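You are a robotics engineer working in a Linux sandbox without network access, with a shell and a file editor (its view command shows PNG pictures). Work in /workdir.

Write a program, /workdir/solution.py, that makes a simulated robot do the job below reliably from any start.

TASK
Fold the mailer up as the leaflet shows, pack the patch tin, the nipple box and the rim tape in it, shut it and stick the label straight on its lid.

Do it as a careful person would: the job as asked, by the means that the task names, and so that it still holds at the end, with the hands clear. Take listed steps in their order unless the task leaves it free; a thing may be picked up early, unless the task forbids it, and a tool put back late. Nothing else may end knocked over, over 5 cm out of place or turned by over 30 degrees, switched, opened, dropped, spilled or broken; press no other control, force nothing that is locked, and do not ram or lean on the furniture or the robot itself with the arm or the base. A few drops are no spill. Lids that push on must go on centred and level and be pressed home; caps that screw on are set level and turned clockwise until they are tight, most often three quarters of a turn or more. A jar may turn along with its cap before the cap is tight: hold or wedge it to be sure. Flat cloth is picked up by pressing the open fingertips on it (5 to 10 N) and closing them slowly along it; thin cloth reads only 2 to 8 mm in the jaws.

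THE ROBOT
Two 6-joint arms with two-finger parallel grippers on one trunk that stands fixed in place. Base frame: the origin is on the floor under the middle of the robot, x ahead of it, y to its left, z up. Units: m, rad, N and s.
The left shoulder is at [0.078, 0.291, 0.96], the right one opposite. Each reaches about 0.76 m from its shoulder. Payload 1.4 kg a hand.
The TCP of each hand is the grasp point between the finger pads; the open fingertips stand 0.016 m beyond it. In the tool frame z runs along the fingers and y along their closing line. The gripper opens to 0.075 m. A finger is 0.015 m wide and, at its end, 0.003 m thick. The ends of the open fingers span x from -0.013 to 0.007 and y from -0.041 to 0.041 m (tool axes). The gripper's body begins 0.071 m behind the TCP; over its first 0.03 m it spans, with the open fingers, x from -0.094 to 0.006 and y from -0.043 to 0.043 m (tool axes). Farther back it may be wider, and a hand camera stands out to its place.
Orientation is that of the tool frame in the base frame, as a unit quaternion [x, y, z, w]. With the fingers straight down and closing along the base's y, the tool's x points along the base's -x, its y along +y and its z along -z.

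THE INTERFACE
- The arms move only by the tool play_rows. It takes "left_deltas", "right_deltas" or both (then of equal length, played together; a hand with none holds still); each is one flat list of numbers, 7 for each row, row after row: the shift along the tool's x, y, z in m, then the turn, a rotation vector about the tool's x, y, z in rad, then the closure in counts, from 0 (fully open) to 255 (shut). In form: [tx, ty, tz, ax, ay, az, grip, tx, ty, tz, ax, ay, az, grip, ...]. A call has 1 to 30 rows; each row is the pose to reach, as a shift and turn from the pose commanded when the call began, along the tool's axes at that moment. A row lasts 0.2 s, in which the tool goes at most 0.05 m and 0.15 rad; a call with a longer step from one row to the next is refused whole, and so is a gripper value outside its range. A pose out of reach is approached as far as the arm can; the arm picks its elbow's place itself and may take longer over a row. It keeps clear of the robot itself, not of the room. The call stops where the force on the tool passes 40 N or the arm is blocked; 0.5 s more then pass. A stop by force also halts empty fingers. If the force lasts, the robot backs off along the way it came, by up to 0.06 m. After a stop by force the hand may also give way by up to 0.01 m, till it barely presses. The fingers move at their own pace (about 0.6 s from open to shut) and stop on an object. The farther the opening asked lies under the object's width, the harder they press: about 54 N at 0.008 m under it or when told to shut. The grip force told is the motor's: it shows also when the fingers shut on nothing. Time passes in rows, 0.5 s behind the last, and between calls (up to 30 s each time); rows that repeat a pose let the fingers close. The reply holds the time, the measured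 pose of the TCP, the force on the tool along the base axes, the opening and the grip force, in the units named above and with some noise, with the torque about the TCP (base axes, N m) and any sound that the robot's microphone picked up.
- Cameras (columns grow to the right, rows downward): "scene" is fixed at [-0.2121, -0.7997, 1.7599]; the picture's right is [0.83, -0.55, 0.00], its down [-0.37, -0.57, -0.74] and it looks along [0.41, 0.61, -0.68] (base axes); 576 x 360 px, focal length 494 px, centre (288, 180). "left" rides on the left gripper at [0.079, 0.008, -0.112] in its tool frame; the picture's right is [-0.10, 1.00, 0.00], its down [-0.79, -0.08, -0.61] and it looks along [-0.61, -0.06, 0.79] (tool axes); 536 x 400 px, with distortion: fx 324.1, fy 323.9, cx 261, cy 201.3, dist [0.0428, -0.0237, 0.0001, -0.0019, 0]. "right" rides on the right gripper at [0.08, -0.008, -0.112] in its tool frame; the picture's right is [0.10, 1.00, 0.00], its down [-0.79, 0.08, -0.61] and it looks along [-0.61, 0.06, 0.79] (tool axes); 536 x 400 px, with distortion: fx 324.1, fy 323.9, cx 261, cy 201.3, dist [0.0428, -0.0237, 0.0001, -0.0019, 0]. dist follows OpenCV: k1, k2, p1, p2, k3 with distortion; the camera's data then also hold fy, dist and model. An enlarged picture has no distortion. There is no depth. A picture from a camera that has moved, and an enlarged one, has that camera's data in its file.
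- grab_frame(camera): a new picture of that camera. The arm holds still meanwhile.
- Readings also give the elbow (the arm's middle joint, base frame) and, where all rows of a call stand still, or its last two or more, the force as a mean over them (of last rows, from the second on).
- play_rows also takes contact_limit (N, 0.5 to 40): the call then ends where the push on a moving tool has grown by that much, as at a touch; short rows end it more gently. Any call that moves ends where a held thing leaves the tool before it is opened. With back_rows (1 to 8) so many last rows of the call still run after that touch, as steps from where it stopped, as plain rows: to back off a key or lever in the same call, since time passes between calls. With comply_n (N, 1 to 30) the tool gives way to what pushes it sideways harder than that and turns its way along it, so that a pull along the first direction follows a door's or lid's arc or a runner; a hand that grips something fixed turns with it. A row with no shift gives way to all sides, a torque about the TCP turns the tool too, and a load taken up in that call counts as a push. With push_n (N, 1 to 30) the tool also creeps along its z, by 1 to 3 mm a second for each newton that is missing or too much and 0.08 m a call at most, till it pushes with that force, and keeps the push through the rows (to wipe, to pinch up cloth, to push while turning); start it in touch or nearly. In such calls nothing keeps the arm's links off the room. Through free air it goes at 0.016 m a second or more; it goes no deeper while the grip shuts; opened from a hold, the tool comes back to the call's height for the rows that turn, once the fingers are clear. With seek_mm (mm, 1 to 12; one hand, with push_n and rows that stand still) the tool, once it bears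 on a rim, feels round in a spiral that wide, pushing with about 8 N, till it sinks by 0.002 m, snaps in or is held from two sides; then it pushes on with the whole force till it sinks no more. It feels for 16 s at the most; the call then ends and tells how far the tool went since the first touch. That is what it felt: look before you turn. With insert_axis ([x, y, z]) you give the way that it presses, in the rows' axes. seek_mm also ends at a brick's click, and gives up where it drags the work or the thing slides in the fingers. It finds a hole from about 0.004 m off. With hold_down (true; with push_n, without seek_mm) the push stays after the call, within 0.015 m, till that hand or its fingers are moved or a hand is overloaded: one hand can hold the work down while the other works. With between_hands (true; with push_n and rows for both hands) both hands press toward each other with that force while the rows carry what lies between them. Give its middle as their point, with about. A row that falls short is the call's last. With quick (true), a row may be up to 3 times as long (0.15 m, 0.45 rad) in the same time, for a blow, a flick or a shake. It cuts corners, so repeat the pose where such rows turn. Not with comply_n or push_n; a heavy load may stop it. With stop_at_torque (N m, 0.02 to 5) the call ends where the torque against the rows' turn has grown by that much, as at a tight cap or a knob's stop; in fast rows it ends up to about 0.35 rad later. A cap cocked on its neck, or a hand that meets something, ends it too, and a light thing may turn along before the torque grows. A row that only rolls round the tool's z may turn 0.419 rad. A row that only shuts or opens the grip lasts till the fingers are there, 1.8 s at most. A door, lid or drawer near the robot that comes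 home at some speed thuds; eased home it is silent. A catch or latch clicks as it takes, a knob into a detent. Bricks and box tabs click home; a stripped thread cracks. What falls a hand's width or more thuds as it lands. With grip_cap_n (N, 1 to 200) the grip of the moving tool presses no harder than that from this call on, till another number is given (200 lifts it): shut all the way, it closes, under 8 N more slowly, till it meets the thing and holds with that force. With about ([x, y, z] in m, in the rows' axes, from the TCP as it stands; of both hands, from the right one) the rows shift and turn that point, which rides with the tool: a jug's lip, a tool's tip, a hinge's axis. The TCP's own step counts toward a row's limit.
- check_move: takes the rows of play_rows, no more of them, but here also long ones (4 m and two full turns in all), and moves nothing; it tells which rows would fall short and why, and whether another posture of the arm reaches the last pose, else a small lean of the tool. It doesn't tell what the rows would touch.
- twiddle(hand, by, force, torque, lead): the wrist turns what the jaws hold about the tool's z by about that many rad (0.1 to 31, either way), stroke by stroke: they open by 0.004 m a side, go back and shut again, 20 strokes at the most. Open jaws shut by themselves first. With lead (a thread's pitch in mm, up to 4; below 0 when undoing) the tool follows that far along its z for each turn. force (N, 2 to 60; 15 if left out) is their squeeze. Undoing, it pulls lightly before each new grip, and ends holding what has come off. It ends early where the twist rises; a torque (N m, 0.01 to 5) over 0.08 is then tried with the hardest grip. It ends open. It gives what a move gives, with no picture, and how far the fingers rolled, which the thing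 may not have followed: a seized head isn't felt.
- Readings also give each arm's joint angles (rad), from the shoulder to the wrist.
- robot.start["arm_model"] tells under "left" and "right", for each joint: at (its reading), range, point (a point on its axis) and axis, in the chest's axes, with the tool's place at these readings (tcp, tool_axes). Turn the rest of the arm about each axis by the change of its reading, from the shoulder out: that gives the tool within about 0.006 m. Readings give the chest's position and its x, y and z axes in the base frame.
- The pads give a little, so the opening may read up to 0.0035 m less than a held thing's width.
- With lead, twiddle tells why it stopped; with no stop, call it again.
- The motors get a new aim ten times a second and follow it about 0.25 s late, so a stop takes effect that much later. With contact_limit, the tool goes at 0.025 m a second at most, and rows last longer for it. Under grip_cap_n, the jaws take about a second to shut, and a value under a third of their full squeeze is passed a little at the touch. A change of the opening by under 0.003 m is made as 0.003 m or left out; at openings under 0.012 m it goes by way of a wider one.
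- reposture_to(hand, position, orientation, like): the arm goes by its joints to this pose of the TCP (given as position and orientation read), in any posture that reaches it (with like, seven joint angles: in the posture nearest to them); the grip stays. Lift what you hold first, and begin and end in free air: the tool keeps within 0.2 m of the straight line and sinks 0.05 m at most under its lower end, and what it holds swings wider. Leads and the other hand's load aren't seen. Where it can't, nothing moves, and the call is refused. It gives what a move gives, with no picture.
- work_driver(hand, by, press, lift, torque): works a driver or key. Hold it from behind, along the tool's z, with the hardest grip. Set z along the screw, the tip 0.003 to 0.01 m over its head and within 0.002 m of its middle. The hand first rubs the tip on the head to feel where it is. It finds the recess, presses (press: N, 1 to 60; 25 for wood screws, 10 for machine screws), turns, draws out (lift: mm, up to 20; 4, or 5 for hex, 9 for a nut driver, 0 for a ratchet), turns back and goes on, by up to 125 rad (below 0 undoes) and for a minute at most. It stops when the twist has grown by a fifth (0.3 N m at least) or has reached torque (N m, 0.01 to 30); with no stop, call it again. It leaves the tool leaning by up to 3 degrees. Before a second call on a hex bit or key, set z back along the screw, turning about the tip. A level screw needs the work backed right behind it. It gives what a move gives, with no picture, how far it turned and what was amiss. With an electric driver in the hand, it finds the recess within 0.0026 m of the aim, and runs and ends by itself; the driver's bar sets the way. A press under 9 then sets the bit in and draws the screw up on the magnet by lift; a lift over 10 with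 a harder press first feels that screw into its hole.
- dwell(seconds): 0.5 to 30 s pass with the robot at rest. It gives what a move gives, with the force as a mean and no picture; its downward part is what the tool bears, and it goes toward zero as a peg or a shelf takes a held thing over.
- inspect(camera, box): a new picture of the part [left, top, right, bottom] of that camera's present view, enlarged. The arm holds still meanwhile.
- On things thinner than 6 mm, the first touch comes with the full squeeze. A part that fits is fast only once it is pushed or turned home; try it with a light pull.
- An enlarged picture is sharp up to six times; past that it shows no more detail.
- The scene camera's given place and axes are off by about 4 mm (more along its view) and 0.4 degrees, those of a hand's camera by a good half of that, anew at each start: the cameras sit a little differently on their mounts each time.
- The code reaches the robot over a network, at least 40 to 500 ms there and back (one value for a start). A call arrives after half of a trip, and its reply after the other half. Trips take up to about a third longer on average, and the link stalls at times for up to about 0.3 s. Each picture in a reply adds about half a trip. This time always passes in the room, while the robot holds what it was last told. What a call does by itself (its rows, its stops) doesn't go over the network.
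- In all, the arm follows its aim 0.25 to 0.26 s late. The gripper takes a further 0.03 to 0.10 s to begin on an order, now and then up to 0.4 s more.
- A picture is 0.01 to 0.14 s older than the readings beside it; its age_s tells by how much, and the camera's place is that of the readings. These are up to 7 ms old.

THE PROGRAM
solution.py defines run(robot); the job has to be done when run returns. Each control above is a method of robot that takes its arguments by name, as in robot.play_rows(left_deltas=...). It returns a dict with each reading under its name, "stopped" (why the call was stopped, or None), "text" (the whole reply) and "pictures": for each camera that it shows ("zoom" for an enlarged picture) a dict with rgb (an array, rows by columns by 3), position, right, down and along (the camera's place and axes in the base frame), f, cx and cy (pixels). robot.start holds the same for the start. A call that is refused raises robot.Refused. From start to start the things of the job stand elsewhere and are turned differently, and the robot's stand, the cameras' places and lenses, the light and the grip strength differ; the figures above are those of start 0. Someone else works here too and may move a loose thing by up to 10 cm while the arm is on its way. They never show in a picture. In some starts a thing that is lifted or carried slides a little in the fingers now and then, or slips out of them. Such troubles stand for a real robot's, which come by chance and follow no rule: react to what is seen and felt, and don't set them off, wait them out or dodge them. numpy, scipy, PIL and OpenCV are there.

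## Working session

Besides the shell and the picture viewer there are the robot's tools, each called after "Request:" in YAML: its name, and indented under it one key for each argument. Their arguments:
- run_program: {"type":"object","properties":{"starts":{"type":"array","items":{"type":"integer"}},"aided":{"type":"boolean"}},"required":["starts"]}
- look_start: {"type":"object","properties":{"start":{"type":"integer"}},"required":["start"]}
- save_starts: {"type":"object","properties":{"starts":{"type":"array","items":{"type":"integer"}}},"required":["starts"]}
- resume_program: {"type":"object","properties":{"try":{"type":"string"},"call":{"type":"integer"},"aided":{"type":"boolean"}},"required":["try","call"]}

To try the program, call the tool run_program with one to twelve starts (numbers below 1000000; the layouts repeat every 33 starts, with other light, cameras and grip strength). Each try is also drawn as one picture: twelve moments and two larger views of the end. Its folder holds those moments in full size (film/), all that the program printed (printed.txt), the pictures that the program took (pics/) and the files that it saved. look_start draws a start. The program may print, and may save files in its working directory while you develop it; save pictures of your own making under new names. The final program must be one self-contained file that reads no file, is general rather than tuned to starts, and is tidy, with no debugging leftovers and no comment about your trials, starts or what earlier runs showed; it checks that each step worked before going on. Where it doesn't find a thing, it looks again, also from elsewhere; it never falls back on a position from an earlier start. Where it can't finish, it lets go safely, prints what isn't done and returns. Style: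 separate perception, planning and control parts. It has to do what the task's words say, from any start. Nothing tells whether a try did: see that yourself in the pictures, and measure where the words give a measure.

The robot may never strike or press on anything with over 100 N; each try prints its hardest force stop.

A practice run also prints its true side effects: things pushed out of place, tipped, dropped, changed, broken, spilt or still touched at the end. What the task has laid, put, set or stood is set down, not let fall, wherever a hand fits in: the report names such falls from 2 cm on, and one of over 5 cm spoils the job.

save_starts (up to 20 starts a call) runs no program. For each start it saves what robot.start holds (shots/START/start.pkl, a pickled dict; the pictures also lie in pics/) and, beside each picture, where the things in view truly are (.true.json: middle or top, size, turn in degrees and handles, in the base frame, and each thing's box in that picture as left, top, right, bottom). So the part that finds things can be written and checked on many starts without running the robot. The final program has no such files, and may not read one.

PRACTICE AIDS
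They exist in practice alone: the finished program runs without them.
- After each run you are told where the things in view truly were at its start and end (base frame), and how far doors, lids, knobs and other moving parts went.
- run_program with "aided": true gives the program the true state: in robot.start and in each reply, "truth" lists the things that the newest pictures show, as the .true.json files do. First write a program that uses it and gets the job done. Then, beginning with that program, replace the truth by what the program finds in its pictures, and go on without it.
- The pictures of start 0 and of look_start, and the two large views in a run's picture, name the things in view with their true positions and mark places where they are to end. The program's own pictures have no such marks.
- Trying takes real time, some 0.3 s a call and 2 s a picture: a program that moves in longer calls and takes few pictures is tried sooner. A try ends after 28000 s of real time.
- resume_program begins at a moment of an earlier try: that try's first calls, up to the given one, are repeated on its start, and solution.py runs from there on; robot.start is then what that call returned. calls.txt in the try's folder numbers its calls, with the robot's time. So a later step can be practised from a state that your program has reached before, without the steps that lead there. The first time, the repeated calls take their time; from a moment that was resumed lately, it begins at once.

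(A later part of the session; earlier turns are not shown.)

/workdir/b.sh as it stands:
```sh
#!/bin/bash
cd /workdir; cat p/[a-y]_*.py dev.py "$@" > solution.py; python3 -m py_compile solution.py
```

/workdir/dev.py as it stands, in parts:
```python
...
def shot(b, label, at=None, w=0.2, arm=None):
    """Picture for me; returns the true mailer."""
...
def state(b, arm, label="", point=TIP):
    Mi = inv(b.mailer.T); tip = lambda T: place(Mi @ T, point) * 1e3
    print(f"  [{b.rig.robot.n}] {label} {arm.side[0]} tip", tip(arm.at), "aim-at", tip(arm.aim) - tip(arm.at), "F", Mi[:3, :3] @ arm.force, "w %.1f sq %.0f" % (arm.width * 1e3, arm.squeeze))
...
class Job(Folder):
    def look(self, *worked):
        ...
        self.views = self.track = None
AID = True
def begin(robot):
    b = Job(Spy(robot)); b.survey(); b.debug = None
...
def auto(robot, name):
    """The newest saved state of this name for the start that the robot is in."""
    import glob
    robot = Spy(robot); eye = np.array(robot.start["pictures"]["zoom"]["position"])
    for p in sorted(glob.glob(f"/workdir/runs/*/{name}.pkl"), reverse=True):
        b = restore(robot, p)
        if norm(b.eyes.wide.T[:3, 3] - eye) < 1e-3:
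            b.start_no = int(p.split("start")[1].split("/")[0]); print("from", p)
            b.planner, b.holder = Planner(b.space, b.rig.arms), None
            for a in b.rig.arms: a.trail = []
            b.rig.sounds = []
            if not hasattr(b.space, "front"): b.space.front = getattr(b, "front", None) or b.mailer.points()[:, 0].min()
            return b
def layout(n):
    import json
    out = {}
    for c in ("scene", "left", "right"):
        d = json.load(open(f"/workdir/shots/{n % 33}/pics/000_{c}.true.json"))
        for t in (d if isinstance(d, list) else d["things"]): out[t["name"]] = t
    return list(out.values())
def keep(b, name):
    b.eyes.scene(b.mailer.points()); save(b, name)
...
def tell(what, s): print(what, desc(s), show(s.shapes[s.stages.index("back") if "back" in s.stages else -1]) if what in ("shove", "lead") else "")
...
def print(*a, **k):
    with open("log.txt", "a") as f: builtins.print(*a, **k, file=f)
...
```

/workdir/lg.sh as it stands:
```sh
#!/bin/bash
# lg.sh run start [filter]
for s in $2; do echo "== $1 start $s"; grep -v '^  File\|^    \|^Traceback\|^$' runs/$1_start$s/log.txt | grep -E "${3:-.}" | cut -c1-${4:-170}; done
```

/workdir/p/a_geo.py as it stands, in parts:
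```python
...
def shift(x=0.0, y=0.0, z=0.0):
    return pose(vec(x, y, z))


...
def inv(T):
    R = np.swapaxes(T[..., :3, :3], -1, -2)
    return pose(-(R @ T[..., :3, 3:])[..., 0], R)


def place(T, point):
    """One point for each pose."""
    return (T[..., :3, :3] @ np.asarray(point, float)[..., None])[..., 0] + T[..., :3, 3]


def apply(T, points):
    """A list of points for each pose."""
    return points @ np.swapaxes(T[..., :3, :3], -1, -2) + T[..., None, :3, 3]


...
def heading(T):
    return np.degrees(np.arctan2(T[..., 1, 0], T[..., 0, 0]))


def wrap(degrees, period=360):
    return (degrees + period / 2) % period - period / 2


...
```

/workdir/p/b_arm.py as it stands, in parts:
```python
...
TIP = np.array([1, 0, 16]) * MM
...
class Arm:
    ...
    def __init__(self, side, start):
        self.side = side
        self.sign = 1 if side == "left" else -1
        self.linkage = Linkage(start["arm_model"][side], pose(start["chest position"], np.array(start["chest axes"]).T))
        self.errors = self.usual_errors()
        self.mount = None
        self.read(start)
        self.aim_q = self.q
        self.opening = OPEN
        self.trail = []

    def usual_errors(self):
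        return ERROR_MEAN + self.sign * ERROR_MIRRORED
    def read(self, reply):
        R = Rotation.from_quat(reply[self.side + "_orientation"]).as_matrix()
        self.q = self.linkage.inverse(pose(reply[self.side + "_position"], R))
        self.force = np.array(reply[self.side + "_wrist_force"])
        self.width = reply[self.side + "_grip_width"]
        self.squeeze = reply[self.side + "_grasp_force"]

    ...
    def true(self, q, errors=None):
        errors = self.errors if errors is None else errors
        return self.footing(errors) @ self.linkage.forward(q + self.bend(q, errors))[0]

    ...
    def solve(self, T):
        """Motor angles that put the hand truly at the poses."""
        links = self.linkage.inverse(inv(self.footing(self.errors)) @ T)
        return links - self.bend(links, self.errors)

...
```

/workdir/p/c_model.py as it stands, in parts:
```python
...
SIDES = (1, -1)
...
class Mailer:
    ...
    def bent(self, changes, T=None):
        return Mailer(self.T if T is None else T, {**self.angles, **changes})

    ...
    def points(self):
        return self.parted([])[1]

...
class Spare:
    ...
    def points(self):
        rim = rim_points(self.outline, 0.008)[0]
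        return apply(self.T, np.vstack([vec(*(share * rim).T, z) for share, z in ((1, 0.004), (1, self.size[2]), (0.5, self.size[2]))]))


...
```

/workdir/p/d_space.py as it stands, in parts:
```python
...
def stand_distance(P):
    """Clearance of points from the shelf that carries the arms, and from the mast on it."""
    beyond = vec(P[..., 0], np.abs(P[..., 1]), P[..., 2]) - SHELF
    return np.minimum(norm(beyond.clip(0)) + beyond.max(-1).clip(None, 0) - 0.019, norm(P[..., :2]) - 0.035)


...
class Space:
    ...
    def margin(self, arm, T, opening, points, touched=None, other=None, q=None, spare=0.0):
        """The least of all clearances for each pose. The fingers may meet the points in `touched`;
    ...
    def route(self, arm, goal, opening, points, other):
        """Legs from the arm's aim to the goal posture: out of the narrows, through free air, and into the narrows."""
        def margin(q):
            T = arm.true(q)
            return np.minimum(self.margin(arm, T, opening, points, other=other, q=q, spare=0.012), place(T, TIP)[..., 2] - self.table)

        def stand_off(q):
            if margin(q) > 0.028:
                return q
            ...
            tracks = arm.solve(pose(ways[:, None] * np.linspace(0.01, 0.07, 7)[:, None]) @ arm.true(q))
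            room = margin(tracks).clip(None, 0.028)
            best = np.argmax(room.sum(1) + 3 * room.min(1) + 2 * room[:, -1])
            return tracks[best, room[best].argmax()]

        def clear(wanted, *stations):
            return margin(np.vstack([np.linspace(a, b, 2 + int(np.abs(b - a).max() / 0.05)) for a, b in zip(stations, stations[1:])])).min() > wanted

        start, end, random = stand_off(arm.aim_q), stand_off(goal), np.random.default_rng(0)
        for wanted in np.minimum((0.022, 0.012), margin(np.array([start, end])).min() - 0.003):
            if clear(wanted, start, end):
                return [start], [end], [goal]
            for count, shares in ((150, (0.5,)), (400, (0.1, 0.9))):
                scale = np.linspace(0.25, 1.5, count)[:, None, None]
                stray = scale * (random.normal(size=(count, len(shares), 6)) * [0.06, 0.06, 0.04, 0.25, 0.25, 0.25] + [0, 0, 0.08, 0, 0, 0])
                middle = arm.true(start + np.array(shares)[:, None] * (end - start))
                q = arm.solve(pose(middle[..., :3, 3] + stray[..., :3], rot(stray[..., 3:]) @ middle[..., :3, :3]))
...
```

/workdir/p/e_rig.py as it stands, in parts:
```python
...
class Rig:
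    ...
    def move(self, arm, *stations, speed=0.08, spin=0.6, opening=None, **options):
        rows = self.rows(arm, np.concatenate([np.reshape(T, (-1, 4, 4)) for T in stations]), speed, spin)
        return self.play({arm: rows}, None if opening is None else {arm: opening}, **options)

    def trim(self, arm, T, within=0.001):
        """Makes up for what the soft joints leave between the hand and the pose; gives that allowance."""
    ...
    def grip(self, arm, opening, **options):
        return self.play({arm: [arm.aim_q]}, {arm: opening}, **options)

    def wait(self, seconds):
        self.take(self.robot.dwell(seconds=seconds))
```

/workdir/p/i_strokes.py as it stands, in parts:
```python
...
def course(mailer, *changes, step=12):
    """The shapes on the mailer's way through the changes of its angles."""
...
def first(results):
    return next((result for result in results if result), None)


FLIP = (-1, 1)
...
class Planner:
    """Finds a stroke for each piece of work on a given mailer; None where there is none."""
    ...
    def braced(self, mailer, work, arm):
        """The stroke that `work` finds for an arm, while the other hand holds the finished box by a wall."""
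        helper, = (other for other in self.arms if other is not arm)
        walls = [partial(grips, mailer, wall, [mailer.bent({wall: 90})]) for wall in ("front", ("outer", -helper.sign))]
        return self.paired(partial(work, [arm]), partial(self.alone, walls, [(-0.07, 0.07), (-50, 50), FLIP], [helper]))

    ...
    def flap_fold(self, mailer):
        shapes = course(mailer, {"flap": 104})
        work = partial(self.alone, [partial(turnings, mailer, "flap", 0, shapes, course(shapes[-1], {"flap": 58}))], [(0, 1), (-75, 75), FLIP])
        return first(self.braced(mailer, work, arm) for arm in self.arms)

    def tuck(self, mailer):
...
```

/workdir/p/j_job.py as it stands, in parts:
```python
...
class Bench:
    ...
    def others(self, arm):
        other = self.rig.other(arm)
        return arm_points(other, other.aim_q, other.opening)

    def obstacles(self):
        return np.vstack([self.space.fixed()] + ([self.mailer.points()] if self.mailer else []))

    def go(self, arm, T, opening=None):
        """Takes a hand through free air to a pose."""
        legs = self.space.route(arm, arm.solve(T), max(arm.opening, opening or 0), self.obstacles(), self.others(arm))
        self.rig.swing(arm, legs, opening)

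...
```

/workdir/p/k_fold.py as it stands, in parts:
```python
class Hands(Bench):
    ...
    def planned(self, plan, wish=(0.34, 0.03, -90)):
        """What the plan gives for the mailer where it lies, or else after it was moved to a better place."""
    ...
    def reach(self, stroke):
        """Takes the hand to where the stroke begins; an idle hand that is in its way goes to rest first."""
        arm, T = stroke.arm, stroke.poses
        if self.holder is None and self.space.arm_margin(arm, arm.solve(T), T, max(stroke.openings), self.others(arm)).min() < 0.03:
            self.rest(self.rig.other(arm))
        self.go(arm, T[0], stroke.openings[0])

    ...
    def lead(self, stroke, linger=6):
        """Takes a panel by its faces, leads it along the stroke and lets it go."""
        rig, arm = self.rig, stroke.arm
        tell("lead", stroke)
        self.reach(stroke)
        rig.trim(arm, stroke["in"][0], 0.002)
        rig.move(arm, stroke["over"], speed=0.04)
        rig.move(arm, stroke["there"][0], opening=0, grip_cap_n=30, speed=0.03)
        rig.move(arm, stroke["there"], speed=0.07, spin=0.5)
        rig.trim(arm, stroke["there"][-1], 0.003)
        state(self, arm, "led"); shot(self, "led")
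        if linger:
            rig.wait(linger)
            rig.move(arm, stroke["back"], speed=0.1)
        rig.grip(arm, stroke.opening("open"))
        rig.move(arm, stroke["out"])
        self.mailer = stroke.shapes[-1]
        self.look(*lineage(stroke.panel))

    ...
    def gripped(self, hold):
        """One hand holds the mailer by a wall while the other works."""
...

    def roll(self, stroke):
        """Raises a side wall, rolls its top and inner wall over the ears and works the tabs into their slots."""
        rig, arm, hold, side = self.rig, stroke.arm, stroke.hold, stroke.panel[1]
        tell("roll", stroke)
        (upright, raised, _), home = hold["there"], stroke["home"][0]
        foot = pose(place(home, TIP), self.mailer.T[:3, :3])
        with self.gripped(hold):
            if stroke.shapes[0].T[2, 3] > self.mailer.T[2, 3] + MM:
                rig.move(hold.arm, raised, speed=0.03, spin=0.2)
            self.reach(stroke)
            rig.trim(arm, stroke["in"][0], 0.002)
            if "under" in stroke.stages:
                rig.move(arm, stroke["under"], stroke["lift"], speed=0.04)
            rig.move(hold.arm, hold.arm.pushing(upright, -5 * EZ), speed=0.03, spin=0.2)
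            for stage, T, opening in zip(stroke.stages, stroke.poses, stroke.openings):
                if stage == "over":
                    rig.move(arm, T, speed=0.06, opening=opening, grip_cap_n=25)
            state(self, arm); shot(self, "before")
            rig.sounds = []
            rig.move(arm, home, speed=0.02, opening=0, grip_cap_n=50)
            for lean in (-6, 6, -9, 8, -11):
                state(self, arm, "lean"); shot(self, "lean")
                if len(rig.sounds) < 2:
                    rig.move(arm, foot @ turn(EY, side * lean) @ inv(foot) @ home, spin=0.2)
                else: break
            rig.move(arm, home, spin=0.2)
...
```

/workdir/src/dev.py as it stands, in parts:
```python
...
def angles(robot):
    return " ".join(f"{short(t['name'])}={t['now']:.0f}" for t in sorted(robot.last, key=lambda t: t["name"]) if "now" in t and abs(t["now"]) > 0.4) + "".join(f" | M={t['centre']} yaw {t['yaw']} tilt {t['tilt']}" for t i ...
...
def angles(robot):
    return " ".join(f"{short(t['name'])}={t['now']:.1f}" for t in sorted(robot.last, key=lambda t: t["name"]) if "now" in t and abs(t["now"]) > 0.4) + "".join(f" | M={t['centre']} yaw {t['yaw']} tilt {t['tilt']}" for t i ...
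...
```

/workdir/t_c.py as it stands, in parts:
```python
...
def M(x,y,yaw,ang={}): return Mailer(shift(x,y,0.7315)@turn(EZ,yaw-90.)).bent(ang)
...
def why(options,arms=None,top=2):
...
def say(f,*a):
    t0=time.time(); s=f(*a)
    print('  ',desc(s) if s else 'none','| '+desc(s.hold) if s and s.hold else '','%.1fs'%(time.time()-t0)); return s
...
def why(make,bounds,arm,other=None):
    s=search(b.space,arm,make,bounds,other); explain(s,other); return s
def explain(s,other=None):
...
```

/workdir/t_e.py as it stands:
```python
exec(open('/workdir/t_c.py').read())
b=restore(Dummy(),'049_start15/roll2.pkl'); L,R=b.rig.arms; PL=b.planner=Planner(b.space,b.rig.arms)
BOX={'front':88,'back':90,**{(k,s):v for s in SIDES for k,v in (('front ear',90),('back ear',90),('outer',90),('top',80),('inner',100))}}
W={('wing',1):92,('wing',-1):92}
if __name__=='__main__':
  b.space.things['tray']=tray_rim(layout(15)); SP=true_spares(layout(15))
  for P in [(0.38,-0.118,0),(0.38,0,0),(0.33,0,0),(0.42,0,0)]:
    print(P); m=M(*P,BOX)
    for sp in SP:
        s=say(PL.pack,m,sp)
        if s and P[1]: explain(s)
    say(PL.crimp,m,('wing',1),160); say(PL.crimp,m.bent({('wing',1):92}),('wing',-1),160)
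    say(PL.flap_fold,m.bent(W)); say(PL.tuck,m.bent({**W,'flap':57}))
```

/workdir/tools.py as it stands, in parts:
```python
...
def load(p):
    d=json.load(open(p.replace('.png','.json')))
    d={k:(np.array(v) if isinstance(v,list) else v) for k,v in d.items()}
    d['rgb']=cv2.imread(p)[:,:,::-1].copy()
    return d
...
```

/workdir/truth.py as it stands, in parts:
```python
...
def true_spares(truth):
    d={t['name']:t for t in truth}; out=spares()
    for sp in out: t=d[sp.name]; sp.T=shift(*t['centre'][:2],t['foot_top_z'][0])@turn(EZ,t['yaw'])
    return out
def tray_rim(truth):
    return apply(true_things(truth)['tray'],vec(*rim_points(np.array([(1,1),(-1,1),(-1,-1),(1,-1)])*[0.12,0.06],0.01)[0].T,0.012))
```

```bash
cd /workdir && ls runs/049_start15 | head -50; cat sv.py; python3 -c "
import json
for c in ('scene','right','left'):
    d=json.load(open(f'shots/15/pics/000_{c}.true.json'))
    for t in (d if isinstance(d,list) else d['things']): print(c,t)
" | cut -c1-330 | grep -v 'mailer \(left\|right\)'
```

```text
calls.txt
film
film.png
log.txt
pics
printed.txt
roll2.pkl
s01_look.look
s01_look.png
s02_led.png
s03_look.look
s03_look.png
s04_before.png
s05_lean.png
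s06_lean.png
s07_lean.png
s08_lean.png
s09_look.look
s09_look.png
s10_look.look
s10_look.png
solution.py
import sys,glob,os
from tools import *
run=sorted(glob.glob('runs/*'),key=lambda p:int(os.path.basename(p).split('_')[0]))[-1] if len(sys.argv)<2 or sys.argv[1]=='-' else sys.argv[1]
pats=sys.argv[2].split(',') if len(sys.argv)>2 else ['s*.png']
fs=[f for p in pats for f in sorted(glob.glob(run+'/'+p))]
fs=[f for f in fs if '/000_' not in f]
cols=int(sys.argv[3]) if len(sys.argv)>3 else 3
w=int(sys.argv[4]) if len(sys.argv)>4 else 480
grid(fs,'v/a.png',cols=cols,size=(w,int(w*0.66))); print(run,len(fs))
scene {'name': 'mailer', 'centre': [0.409, -0.049, 0.731], 'size': [0.176, 0.113, 0.003], 'yaw': -115.0, 'tilt': 0, 'foot_top_z': [0.73, 0.733], 'box': [271, 187, 302, 210]}
scene {'name': 'patch tin', 'centre': [0.408, -0.476, 0.742], 'size': [0.07, 0.042, 0.016], 'yaw': -153.0, 'tilt': 0, 'foot_top_z': [0.734, 0.75], 'box': [339, 236, 355, 251]}
scene {'name': 'mailer inside', 'top': [0.413, -0.051, 0.733], 'size': [0.132, 0.086], 'yaw': -115.0}
scene {'name': 'nipple box', 'centre': [0.379, -0.41, 0.742], 'size': [0.058, 0.04, 0.017], 'yaw': -162.0, 'tilt': 0, 'foot_top_z': [0.734, 0.751], 'box': [323, 231, 339, 244]}
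scene {'name': 'rim tape', 'centre': [0.354, -0.34, 0.742], 'size': [0.052, 0.052, 0.016], 'yaw': -157.0, 'tilt': 0, 'foot_top_z': [0.734, 0.75], 'box': [309, 226, 322, 237]}
scene {'name': 'label', 'centre': [0.332, 0.328, 0.805], 'size': [0.1, 0.092, 0.0], 'yaw': -93.0, 'tilt': 0, 'foot_top_z': [0.804, 0.806], 'box': [217, 152, 242, 165]}
scene {'name': 'blue nipple driver', 'centre': [0.412, 0.49, 0.796], 'size': [0.024, 0.022, 0.108], 'yaw': -90.0, 'tilt': 2, 'foot_top_z': [0.742, 0.85], 'box': [224, 134, 229, 148]}
scene {'name': 'label feeder', 'centre': [0.369, 0.326, 0.767], 'size': [0.12, 0.118, 0.075], 'yaw': -93.0, 'tilt': 0, 'foot_top_z': [0.73, 0.805], 'box': [222, 149, 245, 176]}
scene {'name': 'driver holder', 'centre': [0.41, 0.49, 0.753], 'size': [0.07, 0.07, 0.046], 'yaw': -90.0, 'tilt': 0, 'foot_top_z': [0.73, 0.776], 'box': [219, 146, 232, 155]}
scene {'name': 'spares tray', 'centre': [0.38, -0.407, 0.736], 'size': [0.12, 0.24, 0.012], 'yaw': -157.0, 'tilt': 0, 'foot_top_z': [0.73, 0.742], 'box': [299, 222, 363, 256]}
scene {'name': 'plug rack', 'centre': [0.285, 0.53, 0.741], 'size': [0.15, 0.072, 0.022], 'yaw': -90.0, 'tilt': 0, 'foot_top_z': [0.73, 0.752], 'box': [192, 149, 216, 165]}
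right {'name': 'mailer', 'centre': [0.409, -0.049, 0.731], 'size': [0.176, 0.113, 0.003], 'yaw': -115.0, 'tilt': 0, 'foot_top_z': [0.73, 0.733], 'box': [398, 95, 539, 231]}
right {'name': 'patch tin', 'centre': [0.408, -0.476, 0.742], 'size': [0.07, 0.042, 0.016], 'yaw': -153.0, 'tilt': 0, 'foot_top_z': [0.734, 0.75], 'box': [80, 126, 154, 196]}
right {'name': 'mailer inside', 'top': [0.413, -0.051, 0.733], 'size': [0.132, 0.086], 'yaw': -115.0}
right {'name': 'nipple box', 'centre': [0.379, -0.41, 0.742], 'size': [0.058, 0.04, 0.017], 'yaw': -162.0, 'tilt': 0, 'foot_top_z': [0.734, 0.751], 'box': [147, 108, 206, 169]}
right {'name': 'rim tape', 'centre': [0.354, -0.34, 0.742], 'size': [0.052, 0.052, 0.016], 'yaw': -157.0, 'tilt': 0, 'foot_top_z': [0.734, 0.75], 'box': [219, 95, 271, 149]}
right {'name': 'label', 'centre': [0.332, 0.328, 0.805], 'size': [0.1, 0.092, 0.0], 'yaw': -93.0, 'tilt': 0, 'foot_top_z': [0.804, 0.806]}
right {'name': 'blue nipple driver', 'centre': [0.412, 0.49, 0.796], 'size': [0.024, 0.022, 0.108], 'yaw': -90.0, 'tilt': 2, 'foot_top_z': [0.742, 0.85]}
right {'name': 'label feeder', 'centre': [0.369, 0.326, 0.767], 'size': [0.12, 0.118, 0.075], 'yaw': -93.0, 'tilt': 0, 'foot_top_z': [0.73, 0.805]}
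right {'name': 'driver holder', 'centre': [0.41, 0.49, 0.753], 'size': [0.07, 0.07, 0.046], 'yaw': -90.0, 'tilt': 0, 'foot_top_z': [0.73, 0.776]}
right {'name': 'spares tray', 'centre': [0.38, -0.407, 0.736], 'size': [0.12, 0.24, 0.012], 'yaw': -157.0, 'tilt': 0, 'foot_top_z': [0.73, 0.742], 'box': [51, 44, 302, 207]}
right {'name': 'plug rack', 'centre': [0.285, 0.53, 0.741], 'size': [0.15, 0.072, 0.022], 'yaw': -90.0, 'tilt': 0, 'foot_top_z': [0.73, 0.752]}
left {'name': 'mailer', 'centre': [0.409, -0.049, 0.731], 'size': [0.176, 0.113, 0.003], 'yaw': -115.0, 'tilt': 0, 'foot_top_z': [0.73, 0.733]}
left {'name': 'patch tin', 'centre': [0.408, -0.476, 0.742], 'size': [0.07, 0.042, 0.016], 'yaw': -153.0, 'tilt': 0, 'foot_top_z': [0.734, 0.75]}
left {'name': 'mailer inside', 'top': [0.413, -0.051, 0.733], 'size': [0.132, 0.086], 'yaw': -115.0}
left {'name': 'nipple box', 'centre': [0.379, -0.41, 0.742], 'size': [0.058, 0.04, 0.017], 'yaw': -162.0, 'tilt': 0, 'foot_top_z': [0.734, 0.751]}
left {'name': 'rim tape', 'centre': [0.354, -0.34, 0.742], 'size': [0.052, 0.052, 0.016], 'yaw': -157.0, 'tilt': 0, 'foot_top_z': [0.734, 0.75]}
left {'name': 'label', 'centre': [0.332, 0.328, 0.805], 'size': [0.1, 0.092, 0.0], 'yaw': -93.0, 'tilt': 0, 'foot_top_z': [0.804, 0.806], 'box': [36, -5, 204, 67]}
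left {'name': 'blue nipple driver', 'centre': [0.412, 0.49, 0.796], 'size': [0.024, 0.022, 0.108], 'yaw': -90.0, 'tilt': 2, 'foot_top_z': [0.742, 0.85], 'box': [339, 80, 388, 139]}
left {'name': 'label feeder', 'centre': [0.369, 0.326, 0.767], 'size': [0.12, 0.118, 0.075], 'yaw': -93.0, 'tilt': 0, 'foot_top_z': [0.73, 0.805], 'box': [23, -5, 227, 130]}
left {'name': 'driver holder', 'centre': [0.41, 0.49, 0.753], 'size': [0.07, 0.07, 0.046], 'yaw': -90.0, 'tilt': 0, 'foot_top_z': [0.73, 0.776], 'box': [299, 25, 384, 110]}
left {'name': 'spares tray', 'centre': [0.38, -0.407, 0.736], 'size': [0.12, 0.24, 0.012], 'yaw': -157.0, 'tilt': 0, 'foot_top_z': [0.73, 0.742]}
left {'name': 'plug rack', 'centre': [0.285, 0.53, 0.741], 'size': [0.15, 0.072, 0.022], 'yaw': -90.0, 'tilt': 0, 'foot_top_z': [0.73, 0.752]}
```

View /workdir/shots/15/pics/000_scene.png

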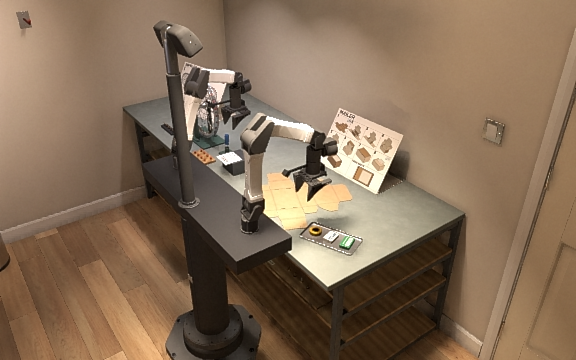

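```bash
cd /workdir && python3 sv.py runs/049_start15 's10_look.png' 1 900; ./lg.sh 049 15 . 220 | tail -12; ls runs/049_start15/film
```

```text
runs/049_start15 1
  [349] lean l tip [-80.1 -16.4  15.7] aim-at [-3.7 -1.2 -0.5] F [-0.4 -3.7  0. ] w 9.0 sq 30
  [350] lean: true feR=90 beR=90 oR=90 tR=81 iR=100 feL=90 beL=90 oL=90 tL=76 iL=105 at 379.3,-124.3,0.1 
  [351] lean l tip [-79.5 -17.3  17.6] aim-at [-4.4 -0.3 -2.4] F [-8.7 -3.3  5. ] w 9.4 sq 52
  [352] lean: true feR=90 beR=90 oR=90 tR=81 iR=100 feL=90 beL=90 oL=90 tL=79 iL=101 at 379.9,-124.5,-0.4 
  [353] lean l tip [-86.  -17.7  16. ] aim-at [ 2.2  0.1 -0.8] F [10.3  3.7  6.5] w 9.4 sq 54
  [354] lean: true feR=90 beR=90 oR=90 tR=80 iR=100 feL=90 beL=90 oL=90 tL=74 iL=106 at 379.9,-116.6,1.4 
  [355] TEXT heard: click, click
  [355] lean l tip [-79.4 -17.9  21.4] aim-at [-4.4  0.3 -6.2] F [-12.7  -5.1  13.4] w 9.7 sq 55
  [356] lean: true feR=90 beR=90 oR=90 tR=80 iR=100 feL=90 beL=90 oL=90 tL=80 iL=100 at 380.1,-125.2,-0.4 
[367] t=759 s9: at 380.6,-117.1,0.8 front=87 back=91 feR=89 beR=90 oR=88 tR=79 iR=99 feL=80 beL=81 oL=88 tL=87 iL=89 0.59 
[371] t=764 s10: at 380.8,-117.3,0.6 front=88 back=92 flap=3 feR=89 beR=89 oR=89 tR=77 iR=101 feL=81 beL=83 oL=90 tL=63 iL=63 0.64 WRONG tL=79
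SAVED roll2 after call 372 t=764
00_572s.png
01_606s.png
02_606s.png
03_639s.png
04_639s.png
05_679s.png
06_679s.png
07_716s.png
08_716s.png
09_755s.png
10_755s.png
11_769s.png
```

View /workdir/v/a.png

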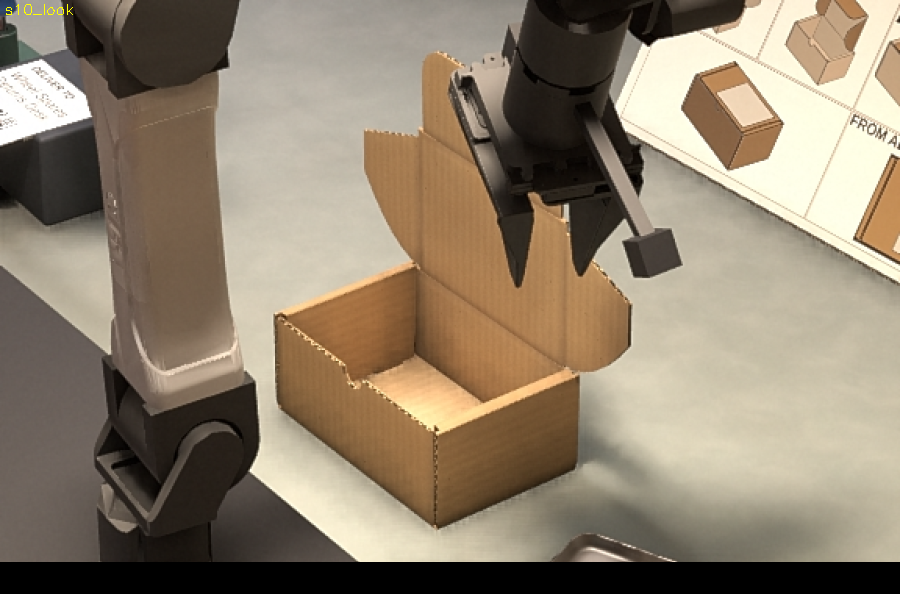

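```bash
cd /workdir && cat > t_f.py <<'EOF'
exec(open('/workdir/t_e.py').read().split("if __name__")[0])
b.space.things={}
for P in [(0.38,0,0),(0.44,0,0),(0.40,0,-25),(0.40,0,25),(0.40,-0.1,25),(0.40,0.1,25),(0.33,0,30)]:
  for lid in (0,-20):
    print(P,lid); m=M(*P,{**BOX,**W})
    shapes=course(m,{"flap":104,"lid":lid})
    for arm in (L,R):
        why(partial(turnings, m, "flap", 0, shapes, course(shapes[-1], {"flap": 58,"lid":0})),[(0, 1), (-100, 100), FLIP],arm)
EOF
python3 t_f.py
```

```text
(0.38, 0, 0) 0
    left flap [0.591, -26, 0.878] room -21 cost 0.000 ['joint3@back12 -77', 'own@back12 -77', 'joint5@there3 -4', 'wL@back14 18']
    right flap [0.424, 31, -0.814] room -21 cost 0.000 ['joint3@back12 -79', 'own@back12 -79', 'joint5@there3 -5', 'flap@there8 17']
(0.38, 0, 0) -20
    left flap [0.592, -32, -0.394] room 17 cost 0.000 ['joint2@in0 17', 'own@in0 17', 'joint3@back12 20', 'wR@back13 32']
    right flap [0.377, 34, 0.785] room 18 cost 0.000 ['joint3@back12 18', 'own@back12 18', 'joint2@in0 21', 'wL@back13 23']
(0.44, 0, 0) 0
    left flap [0.123, -76, 0.091] room -2 cost 0.000 ['wL@open17 -2', 'joint3@back12 -1', 'own@back12 -1', 'joint5@over1 -0']
    right flap [0.881, 78, -0.203] room -19 cost 0.000 ['joint5@over1 -12', 'own@over1 -12', 'joint3@back12 -4', 'wR@back13 2']
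(0.44, 0, 0) -20
    left flap [0.539, -47, -0.936] room 17 cost 0.000 ['joint2@in0 17', 'own@in0 17', 'joint3@back12 17', 'flap@there3 26']
    right flap [0.402, 48, 0.129] room 16 cost 0.000 ['joint2@in0 16', 'own@in0 16', 'joint3@back12 18', 'wR@back13 25']
(0.4, 0, -25) 0
    left flap [0.648, -46, 0.451] room -29 cost 0.000 ['joint3@back12 -44', 'own@back12 -44', 'flap@over1 -13', 'wL@back14 -7']
    right flap [0.898, 77, 0.162] room -20 cost 0.000 ['joint3@back12 -78', 'own@back12 -78', 'wR@open17 9', 'joint2@out18 15']
(0.4, 0, -25) -20
    left flap [0.648, -46, 0.451] room -29 cost 0.000 ['flap@over1 -13', 'joint3@in0 -11', 'own@in0 -11', 'wL@back12 -9']
    right flap [0.578, 20, 0.925] room 22 cost 0.000 ['joint2@in0 22', 'own@in0 22', 'lid@back12 32', 'joint4@back12 32']
(0.4, 0, 25) 0
    left flap [0.152, -79, -0.276] room -20 cost 0.000 ['joint3@back12 -76', 'own@back12 -76', 'joint2@out18 15', 'wL@open17 16']
    right flap [0.395, 47, -0.167] room -22 cost 0.000 ['joint3@back12 -48', 'own@back12 -48', 'flap@back14 -10', 'wR@back14 -9']
(0.4, 0, 25) -20
    left flap [0.637, -46, -0.918] room 18 cost 0.000 ['wL@back12 18', 'wR@there10 23', 'flap@back14 26', 'lid@there7 36']
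    right flap [0.395, 47, -0.167] room -22 cost 0.000 ['wR@back12 -12', 'flap@back12 -10', 'joint3@in0 -4', 'own@in0 -4']
(0.4, -0.1, 25) 0
    left flap [0.677, -43, -0.898] room 4 cost 0.000 ['joint3@back12 4', 'own@back12 4', 'wR@back13 18', 'joint2@over1 20']
    right flap [0.335, 37, -1] room -26 cost 0.000 ['joint3@back12 -86', 'own@back12 -86', 'flap@there4 -5', 'wR@back14 9']
(0.4, -0.1, 25) -20
    left flap [0.637, -46, -0.918] room 18 cost 0.000 ['wL@back12 18', 'wR@there10 23', 'flap@back14 26', 'joint2@over1 32']
    right flap [0.335, 37, -1] room -26 cost 0.000 ['joint3@in0 -8', 'own@in0 -8', 'flap@there3 -5', 'wR@back12 -1']
(0.4, 0.1, 25) 0
    left flap [0.151, -75, -0.253] room -20 cost 0.000 ['joint3@back12 -109', 'own@back12 -109', 'joint2@out18 7', 'wL@open17 12']
    right flap [0.906, 64, -0.5] room -42 cost 0.000 ['joint2@in0 -24', 'own@in0 -24', 'wR@open17 -3', 'lid@back12 4']
(0.4, 0.1, 25) -20
    left flap [0.65, -32, -0.677] room 16 cost 0.000 ['wR@back12 16', 'joint3@back12 23', 'flap@over1 34', 'lid@over1 35']
    right flap [0.906, 64, -0.5] room -42 cost 0.000 ['joint2@in0 -24', 'own@in0 -24', 'wR@open17 -3', 'lid@back12 4']
(0.33, 0, 30) 0
    left flap [0.45, -6, -0.258] room -22 cost 0.000 ['joint3@back12 -198', 'own@back12 -198', 'joint4@back14 5', 'lid@back16 41']
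    right flap [0.332, 32, 0.868] room -22 cost 0.000 ['joint3@back12 -98', 'own@back12 -98', 'wL@open17 29', 'flap@there6 33']
(0.33, 0, 30) -20
    left flap [0.637, -46, -0.918] room 18 cost 0.000 ['wL@back12 18', 'wR@there10 23', 'flap@over1 26', 'lid@there7 36']
    right flap [0.344, 32, -0.729] room 1 cost 0.000 ['joint3@back12 1', 'own@back12 1', 'flap@there3 4', 'wR@back13 6']
```

```bash
cd /workdir && python3 - <<'EOF'
import re
def sub(path, old, new, count=1):
    s=open(path).read(); assert old in s, (path, old[:60]); open(path,'w').write(s.replace(old,new,count))
sub('p/i_strokes.py','''        shapes = course(mailer, {"flap": 104})
        work = partial(self.alone, [partial(turnings, mailer, "flap", 0, shapes, course(shapes[-1], {"flap": 58}))], [(0, 1), (-75, 75), FLIP])
        return first(self.braced(mailer, work, arm) for arm in self.arms)
''','''        """The lid is leaned back meanwhile, so that the wrist can follow."""
        shapes = course(mailer, {"flap": 106, "lid": -20})
        make = partial(turnings, mailer, "flap", 0, shapes, course(shapes[-1], {"flap": 58, "lid": 0}))
        return first(self.braced(mailer, partial(self.alone, [make], [(0, 1), (-75, 75), FLIP]), arm) for arm in self.arms)
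''')
# load-aware routes
sub('p/b_arm.py','''        self.trail = []
''','''        self.trail = []
        self.load = None
''')
sub('p/d_space.py','''            T = arm.true(q)
            return np.minimum(self.margin(arm, T, opening, points, other=other, q=q, spare=0.012), place(T, TIP)[..., 2] - self.table)
''','''            T = arm.true(q)
            load = apply(T, TIP[None] if arm.load is None else arm.load)
            room = np.minimum(self.margin(arm, T, opening, points, other=other, q=q, spare=0.012), load[..., 2].min(-1) - self.table)
            return room if arm.load is None else np.minimum(room, np.minimum(tree.query(load)[0], stand_distance(load)).min(-1))
''')
sub('p/d_space.py','''        start, end, random = stand_off''','''        tree = cKDTree(np.vstack([points, other]))
        start, end, random = stand_off''')
sub('p/k_fold.py','''        tell("lead", stroke)
        self.reach(stroke)
        rig.trim(arm, stroke["in"][0], 0.002)
        rig.move(arm, stroke["over"], speed=0.04)
        rig.move(arm, stroke["there"][0], opening=0, grip_cap_n=30, speed=0.03)
        rig.move(arm, stroke["there"], speed=0.07, spin=0.5)
        rig.trim(arm, stroke["there"][-1], 0.003)
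        state(self, arm, "led"); shot(self, "led")
        if linger:
            rig.wait(linger)
            rig.move(arm, stroke["back"], speed=0.1)
        rig.grip(arm, stroke.opening("open"))
        rig.move(arm, stroke["out"])
''','''        tell("lead", stroke)
        with self.gripped(stroke.hold) if stroke.hold else contextlib.nullcontext():
            self.reach(stroke)
            rig.trim(arm, stroke["in"][0], 0.002)
            rig.move(arm, stroke["over"], speed=0.04)
            rig.move(arm, stroke["there"][0], opening=0, grip_cap_n=30, speed=0.03)
            rig.move(arm, stroke["there"], speed=0.07, spin=0.5)
            rig.trim(arm, stroke["there"][-1], 0.003)
            state(self, arm, "led"); shot(self, "led")
            if linger:
                rig.wait(linger)
                rig.move(arm, stroke["back"], speed=0.1)
            rig.grip(arm, stroke.opening("open"))
            rig.move(arm, stroke["out"])
''')
s=open('p/k_fold.py').read()
s=s.replace('''            for stage, T, opening in zip(stroke.stages, stroke.poses, stroke.openings):
                if stage == "over":
                    rig.move(arm, T, speed=0.06, opening=opening, grip_cap_n=25)
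''','''            self.follow(stroke, "over")
''')
s=s.replace('''    def roll(self, stroke):''','''    def follow(self, stroke, stage):
        """Goes through a stage in which the jaws' opening changes from station to station."""
        for name, T, opening in zip(stroke.stages, stroke.poses, stroke.openings):
            if name == stage:
                self.rig.move(stroke.arm, T, speed=0.06, opening=opening, grip_cap_n=25)
                if VERBOSE: state(self, stroke.arm, stage); shot(self, stage, (0, 0, 90), 0.26)

    def roll(self, stroke):''')
s+='''
    def crimp(self, stroke):
        """Folds a wing far over, onto the lid, so that it springs back to square."""
        rig, arm = self.rig, stroke.arm
        tell("crimp", stroke)
        with self.gripped(stroke.hold):
            self.reach(stroke)
            rig.trim(arm, stroke["in"][0], 0.002)
            self.follow(stroke, "over")
            rig.wait(3)
            rig.grip(arm, stroke.opening("out"))
            rig.move(arm, stroke["out"], speed=0.06)
        self.mailer = stroke.shapes[-1]
        self.look(stroke.panel)

    def tuck(self, stroke):
        """Brings the lid down with its flap behind the front wall."""
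        rig, arm = self.rig, stroke.arm
        tell("tuck", stroke)
        self.reach(stroke)
        rig.trim(arm, stroke["in"][0], 0.002)
        self.follow(stroke, "over")
        self.follow(stroke, "shut")
        rig.move(arm, stroke["out"])
        self.mailer = stroke.shapes[-1]
        self.look("lid", "flap")

    def transfer(self, stroke, spare):
        """Takes a spare up and sets it down."""
        rig, arm, pick, down = self.rig, stroke.arm, stroke["pick"][0], stroke["set"][0]
        tell("transfer", stroke)
        self.reach(stroke)
        rig.trim(arm, stroke["in"][0], 0.002)
        rig.move(arm, shift(z=0.004) @ pick, speed=0.04)
        rig.trim(arm, pick)
        rig.grip(arm, 0, grip_cap_n=14)
        state(self, arm, "picked"); shot(self, "picked", arm=arm)
        load = apply(inv(pick), spare.points())
        del self.space.things[spare.name]
        rig.move(arm, stroke["lift"])
        arm.load = load
        self.go(arm, stroke["above"][0])
        arm.load = None
        rig.move(arm, stroke["down"][0])
        offset = rig.trim(arm, stroke["down"][0])
        state(self, arm, "above"); shot(self, "above", arm=arm)
        rig.move(arm, offset @ stroke["down"][1:], speed=0.05)
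        offset = rig.trim(arm, shift(z=0.004) @ down)
        rig.move(arm, offset @ shift(z=-0.001) @ down, speed=0.02)
        state(self, arm, "set"); shot(self, "set")
        rig.grip(arm, arm.width + 0.009)
        rig.move(arm, offset @ stroke["out"], speed=0.06)
'''
open('p/k_fold.py','w').write(s)
s=open('dev.py').read()
s=s.replace("AID = True\n","AID = True; VERBOSE = False\n").replace("for a in b.rig.arms: a.trail = []","for a in b.rig.arms: a.trail = []; a.load = None")
s+='''
def items(b):
    for n in ("rim tape", "nipple box", "patch tin"):
        t = b.rig.robot.truth.get(n)
        if t: print("   ", n, place(inv(b.mailer.T), t["centre"]) * 1e3, "yaw %.0f" % wrap(t["yaw"] - heading(b.mailer.T), 180), "tilt", t["tilt"])
BOX = {"front": 89, "back": 90, **{(k, s): v for s in SIDES for k, v in (("front ear", 90), ("back ear", 90), ("outer", 90), ("top", 80), ("inner", 100))}}
'''
open('dev.py','w').write(s)
EOF
grep -n "def shot" -A9 dev.py | head -12
cat > x/k1.py <<'EOF'

@guarded
def run(robot):
    global VERBOSE
    b = auto(robot, "roll2"); b.mailer.angles.update(BOX)
    SP = true_spares(layout(15)); b.space.things["tray"] = tray_rim(layout(15))
    for sp in SP:
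        b.space.things.pop(sp.name, None)
        b.space.things.update({o.name: o.points() for o in SP[SP.index(sp) + 1:]})
        s = b.planned(partial(Planner.pack, spare=sp), (0.36, -0.03, -90)); b.space.things[sp.name] = sp.points()
        b.transfer(s, sp); b.look(); b.mailer.angles.update(BOX); items(b)
    keep(b, "packed")
    b.lead(b.planned(Planner.flap_fold, (0.4, 0, -90)), 3); b.mailer.angles.update(BOX); keep(b, "flap")
    VERBOSE = True
    for side in SIDES:
        b.crimp(b.planned(partial(Planner.crimp, wing=("wing", side), angle=160), (0.38, 0, -90))); b.mailer.angles.update(BOX)
    keep(b, "wings")
    b.tuck(b.planned(Planner.tuck, (0.38, 0, -90))); keep(b, "tucked")
EOF
cat > t_g.py <<'EOF'
exec(open('/workdir/t_e.py').read().split("if __name__")[0])
for a in (L,R): a.load=None
b.mailer.angles.update(BOX)
SP = true_spares(layout(15)); b.space.things["tray"] = tray_rim(layout(15))
for sp in SP:
    b.space.things.pop(sp.name, None)
    b.space.things.update({o.name: o.points() for o in SP[SP.index(sp) + 1:]})
    s=say(PL.pack,b.mailer,sp); explain(s)
    arm=s.arm; arm.aim_q=arm.solve(s['lift'][0]); arm.load=apply(inv(s['pick'][0]),sp.points()); t0=time.time()
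    print(len(b.space.route(arm,arm.solve(s['above'][0]),0.07,b.obstacles(),b.others(arm))[1]),time.time()-t0); arm.load=None
say(PL.flap_fold,b.mailer)
for P in [(0.4,0,0),(0.38,0,0),(0.38,-0.05,0)]:
    m=M(*P,BOX); say(PL.flap_fold,m); m=m.bent({'flap':58}); say(PL.crimp,m,('wing',1),160); say(PL.crimp,m.bent({('wing',1):92}),('wing',-1),160);say(PL.tuck,m.bent(W))
EOF
python3 t_g.py && ./b.sh x/k1.py
```

```text
50:def shot(b, label, at=None, w=0.2, arm=None):
51-    """Picture for me; returns the true mailer."""
52-    NSHOT[0] += 1
53-    at = place(b.mailer.T, np.array([0, 0, 0.04]) if at is None else np.array(at) * MM)
54-    v = b.eyes.hand(arm) if arm else b.eyes.scene(at[None], w * 0.62)
55-    cv2.imwrite(f"s{NSHOT[0]:02d}_{label}.png", v.rgb[:, :, ::-1])
56-    t = true_mailer(b.rig.robot.last, b.mailer)
57-    listed = {crease_of(x["name"]) for x in b.rig.robot.last if "now" in x}
58-    print(f"  [{b.rig.robot.n}] {label}: true", " ".join(f"{tag(c)}={t[c]:.0f}" for c in CREASES if c in listed and abs(t[c]) > 2), show(t, 999))
59-    return t
   right None [145, 0.0, 42, -0.888, -9] room 11  1.3s
    right None [145, 0.0, 42, -0.888, -9] room 11 cost 0.004 ['front@down6 11', 'iR@set7 11', 'nipple box@pick1 14', 'tray@pick1 16']
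2 0.32410192489624023
   right None [71, 0.006, 18, -0.021, -5] room 9  0.9s
    right None [71, 0.006, 18, -0.021, -5] room 9 cost 0.002 ['front@down6 9', 'lid@set7 9', 'wR@set7 10', 'tray@pick1 17']
2 0.38282108306884766
   right None [93, -0.004, 29, -3, 12] room 11  0.9s
    right None [93, -0.004, 29, -3, 12] room 11 cost 0.003 ['front@set7 11', 'lid@down6 11', 'tray@pick1 11', 'iL@set7 12']
2 0.40457749366760254
   left flap [0.24, -34, -0.249] room 17 | right oR [0.023, 23, 0.528] room 17 2.3s
   none  3.4s
   right wR [-0.0, -22, 0.681] room 22 | left front [0.029, 48, 0.161] room 10 2.2s
   left wL [0.0, 33, 0.091] room 19 | right front [0.028, -28, -0.42] room 7 2.3s
   right lid [0.006, 28, 0.933] room 11  1.4s
   none  3.3s
   right wR [-0.0, -22, 0.681] room 22 | left front [0.029, 48, 0.161] room 10 2.3s
   left wL [-0.0, 36, 0.982] room 18 | right front [0.029, -37, -0.572] room 9 2.6s
   right lid [0.004, 22, 0.065] room 11  1.4s
   none  3.2s
   right wR [0.0, -30, -0.348] room 25 | left front [0.03, 47, 0.579] room 10 2.1s
   left wL [-0.0, 27, -0.856] room 18 | right front [-0.039, -43, -0.875] room 7 2.1s
   right lid [0.004, 16, 0.825] room 11  1.4s
```

```bash
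cd /workdir && sed -i 's/Planner.flap_fold, (0.4, 0, -90)/Planner.flap_fold, (0.385, -0.11, -90)/' x/k1.py && ./b.sh x/k1.py
```

```text
(no output)
```

Request:
resume_program:
  try: "049_start15"
  call: 372
  aided: true

```text
start 15: the program ran to its end; ended at 1074 s after 188 calls; force stops 0; side effects: none; picture: runs/050_start15/film.png
truly, at the start (base frame, m): mailer middle [0.409, -0.049, 0.731], turned -115.0 degrees; patch tin middle [0.408, -0.476, 0.742], turned -153.0 degrees; mailer inside top [0.413, -0.051, 0.733], turned -115.0 degrees; nipple box middle [0.379, -0.41, 0.742], turned -162.0 degrees; rim tape middle [0.354, -0.34, 0.742], turned -157.0 degrees; label middle [0.332, 0.328, 0.805], turned -93.0 degrees; blue nipple driver middle [0.412, 0.49, 0.796], turned -90.0 degrees; label feeder middle [0.369, 0.326, 0.767], turned -93.0 degrees; driver holder middle [0.41, 0.49, 0.753], turned -90.0 degrees; mailer right inner wall middle [0.323, -0.234, 0.731], turned to 0.0 degrees (shut 90.0, open 0.0); spares tray middle [0.38, -0.407, 0.736], turned -157.0 degrees; mailer right wall top middle [0.339, -0.199, 0.731], turned to 0.0 degrees (shut 90.0, open 0.0); plug rack middle [0.285, 0.53, 0.741], turned -90.0 degrees; mailer right outer wall middle [0.356, -0.163, 0.731], turned to -0.0 degrees (shut 90.0, open 0.0); mailer right back ear middle [0.446, -0.188, 0.731], turned to 0.0 degrees (shut 90.0, open 0.0); mailer right front ear middle [0.28, -0.11, 0.731], turned to -0.0 degrees (shut 90.0, open 0.0)
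truly, at the end (base frame, m): mailer middle [0.362, -0.113, 0.731], turned -85.0 degrees; patch tin middle [0.361, -0.072, 0.741], turned -175.0 degrees; mailer inside top [0.366, -0.113, 0.733], turned -85.0 degrees; nipple box middle [0.339, -0.136, 0.741], turned -85.0 degrees; rim tape middle [0.388, -0.136, 0.741], turned 129.0 degrees; label middle [0.332, 0.328, 0.805], turned -93.0 degrees; mailer right lid wing middle [0.391, -0.215, 0.846], turned to -8.8 degrees (shut 90.0, open 0.0); mailer left lid wing middle [0.372, -0.008, 0.846], turned to -8.3 degrees (shut 90.0, open 0.0); mailer right wall top middle [0.369, -0.198, 0.804], turned to 91.9 degrees (shut 90.0, open 0.0); mailer tuck flap middle [0.309, -0.118, 0.871], turned to 65.7 degrees (shut 90.0, open 0.0); mailer left wall top middle [0.354, -0.028, 0.804], turned to 92.7 degrees (shut 90.0, open 0.0); mailer right front ear middle [0.338, -0.201, 0.767], turned to 89.5 degrees (shut 90.0, open 0.0); mailer right outer wall middle [0.37, -0.201, 0.768], turned to 89.6 degrees (shut 90.0, open 0.0); mailer lid middle [0.378, -0.111, 0.844], turned to 43.6 degrees (shut 90.0, open 0.0); mailer right inner wall middle [0.369, -0.194, 0.768], turned to 87.6 degrees (shut 90.0, open 0.0); label feeder middle [0.369, 0.326, 0.767], turned -93.0 degrees
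truly, parts that move: mailer right inner wall turns from 90 (shut) to 0 (open) degrees: 0 at the start, 0 to 101.6 on the way, 87.6 at the end; mailer right wall top turns from 90 (shut) to 0 (open) degrees: 0 at the start, 0 to 91.9 on the way, 91.9 at the end; mailer right outer wall turns from 90 (shut) to 0 (open) degrees: -0 at the start, -0 to 90.3 on the way, 89.6 at the end; mailer right back ear turns from 90 (shut) to 0 (open) degrees: 0 at the start, 0 to 90 on the way, 89.5 at the end; mailer right front ear turns from 90 (shut) to 0 (open) degrees: -0 at the start, -0 to 90 on the way, 89.5 at the end; mailer left front ear turns from 90 (shut) to 0 (open) degrees: 81.3 at the start, 81.3 to 90 on the way, 89.5 at the end; mailer left back ear turns from 90 (shut) to 0 (open) degrees: 80.4 at the start, 80.3 to 114.9 on the way, 89.5 at the end; mailer left lid wing turns from 90 (shut) to 0 (open) degrees: 0.1 at the start, -23.4 to 16.6 on the way, -8.3 at the end
real 406 s, cpu 39 s
```

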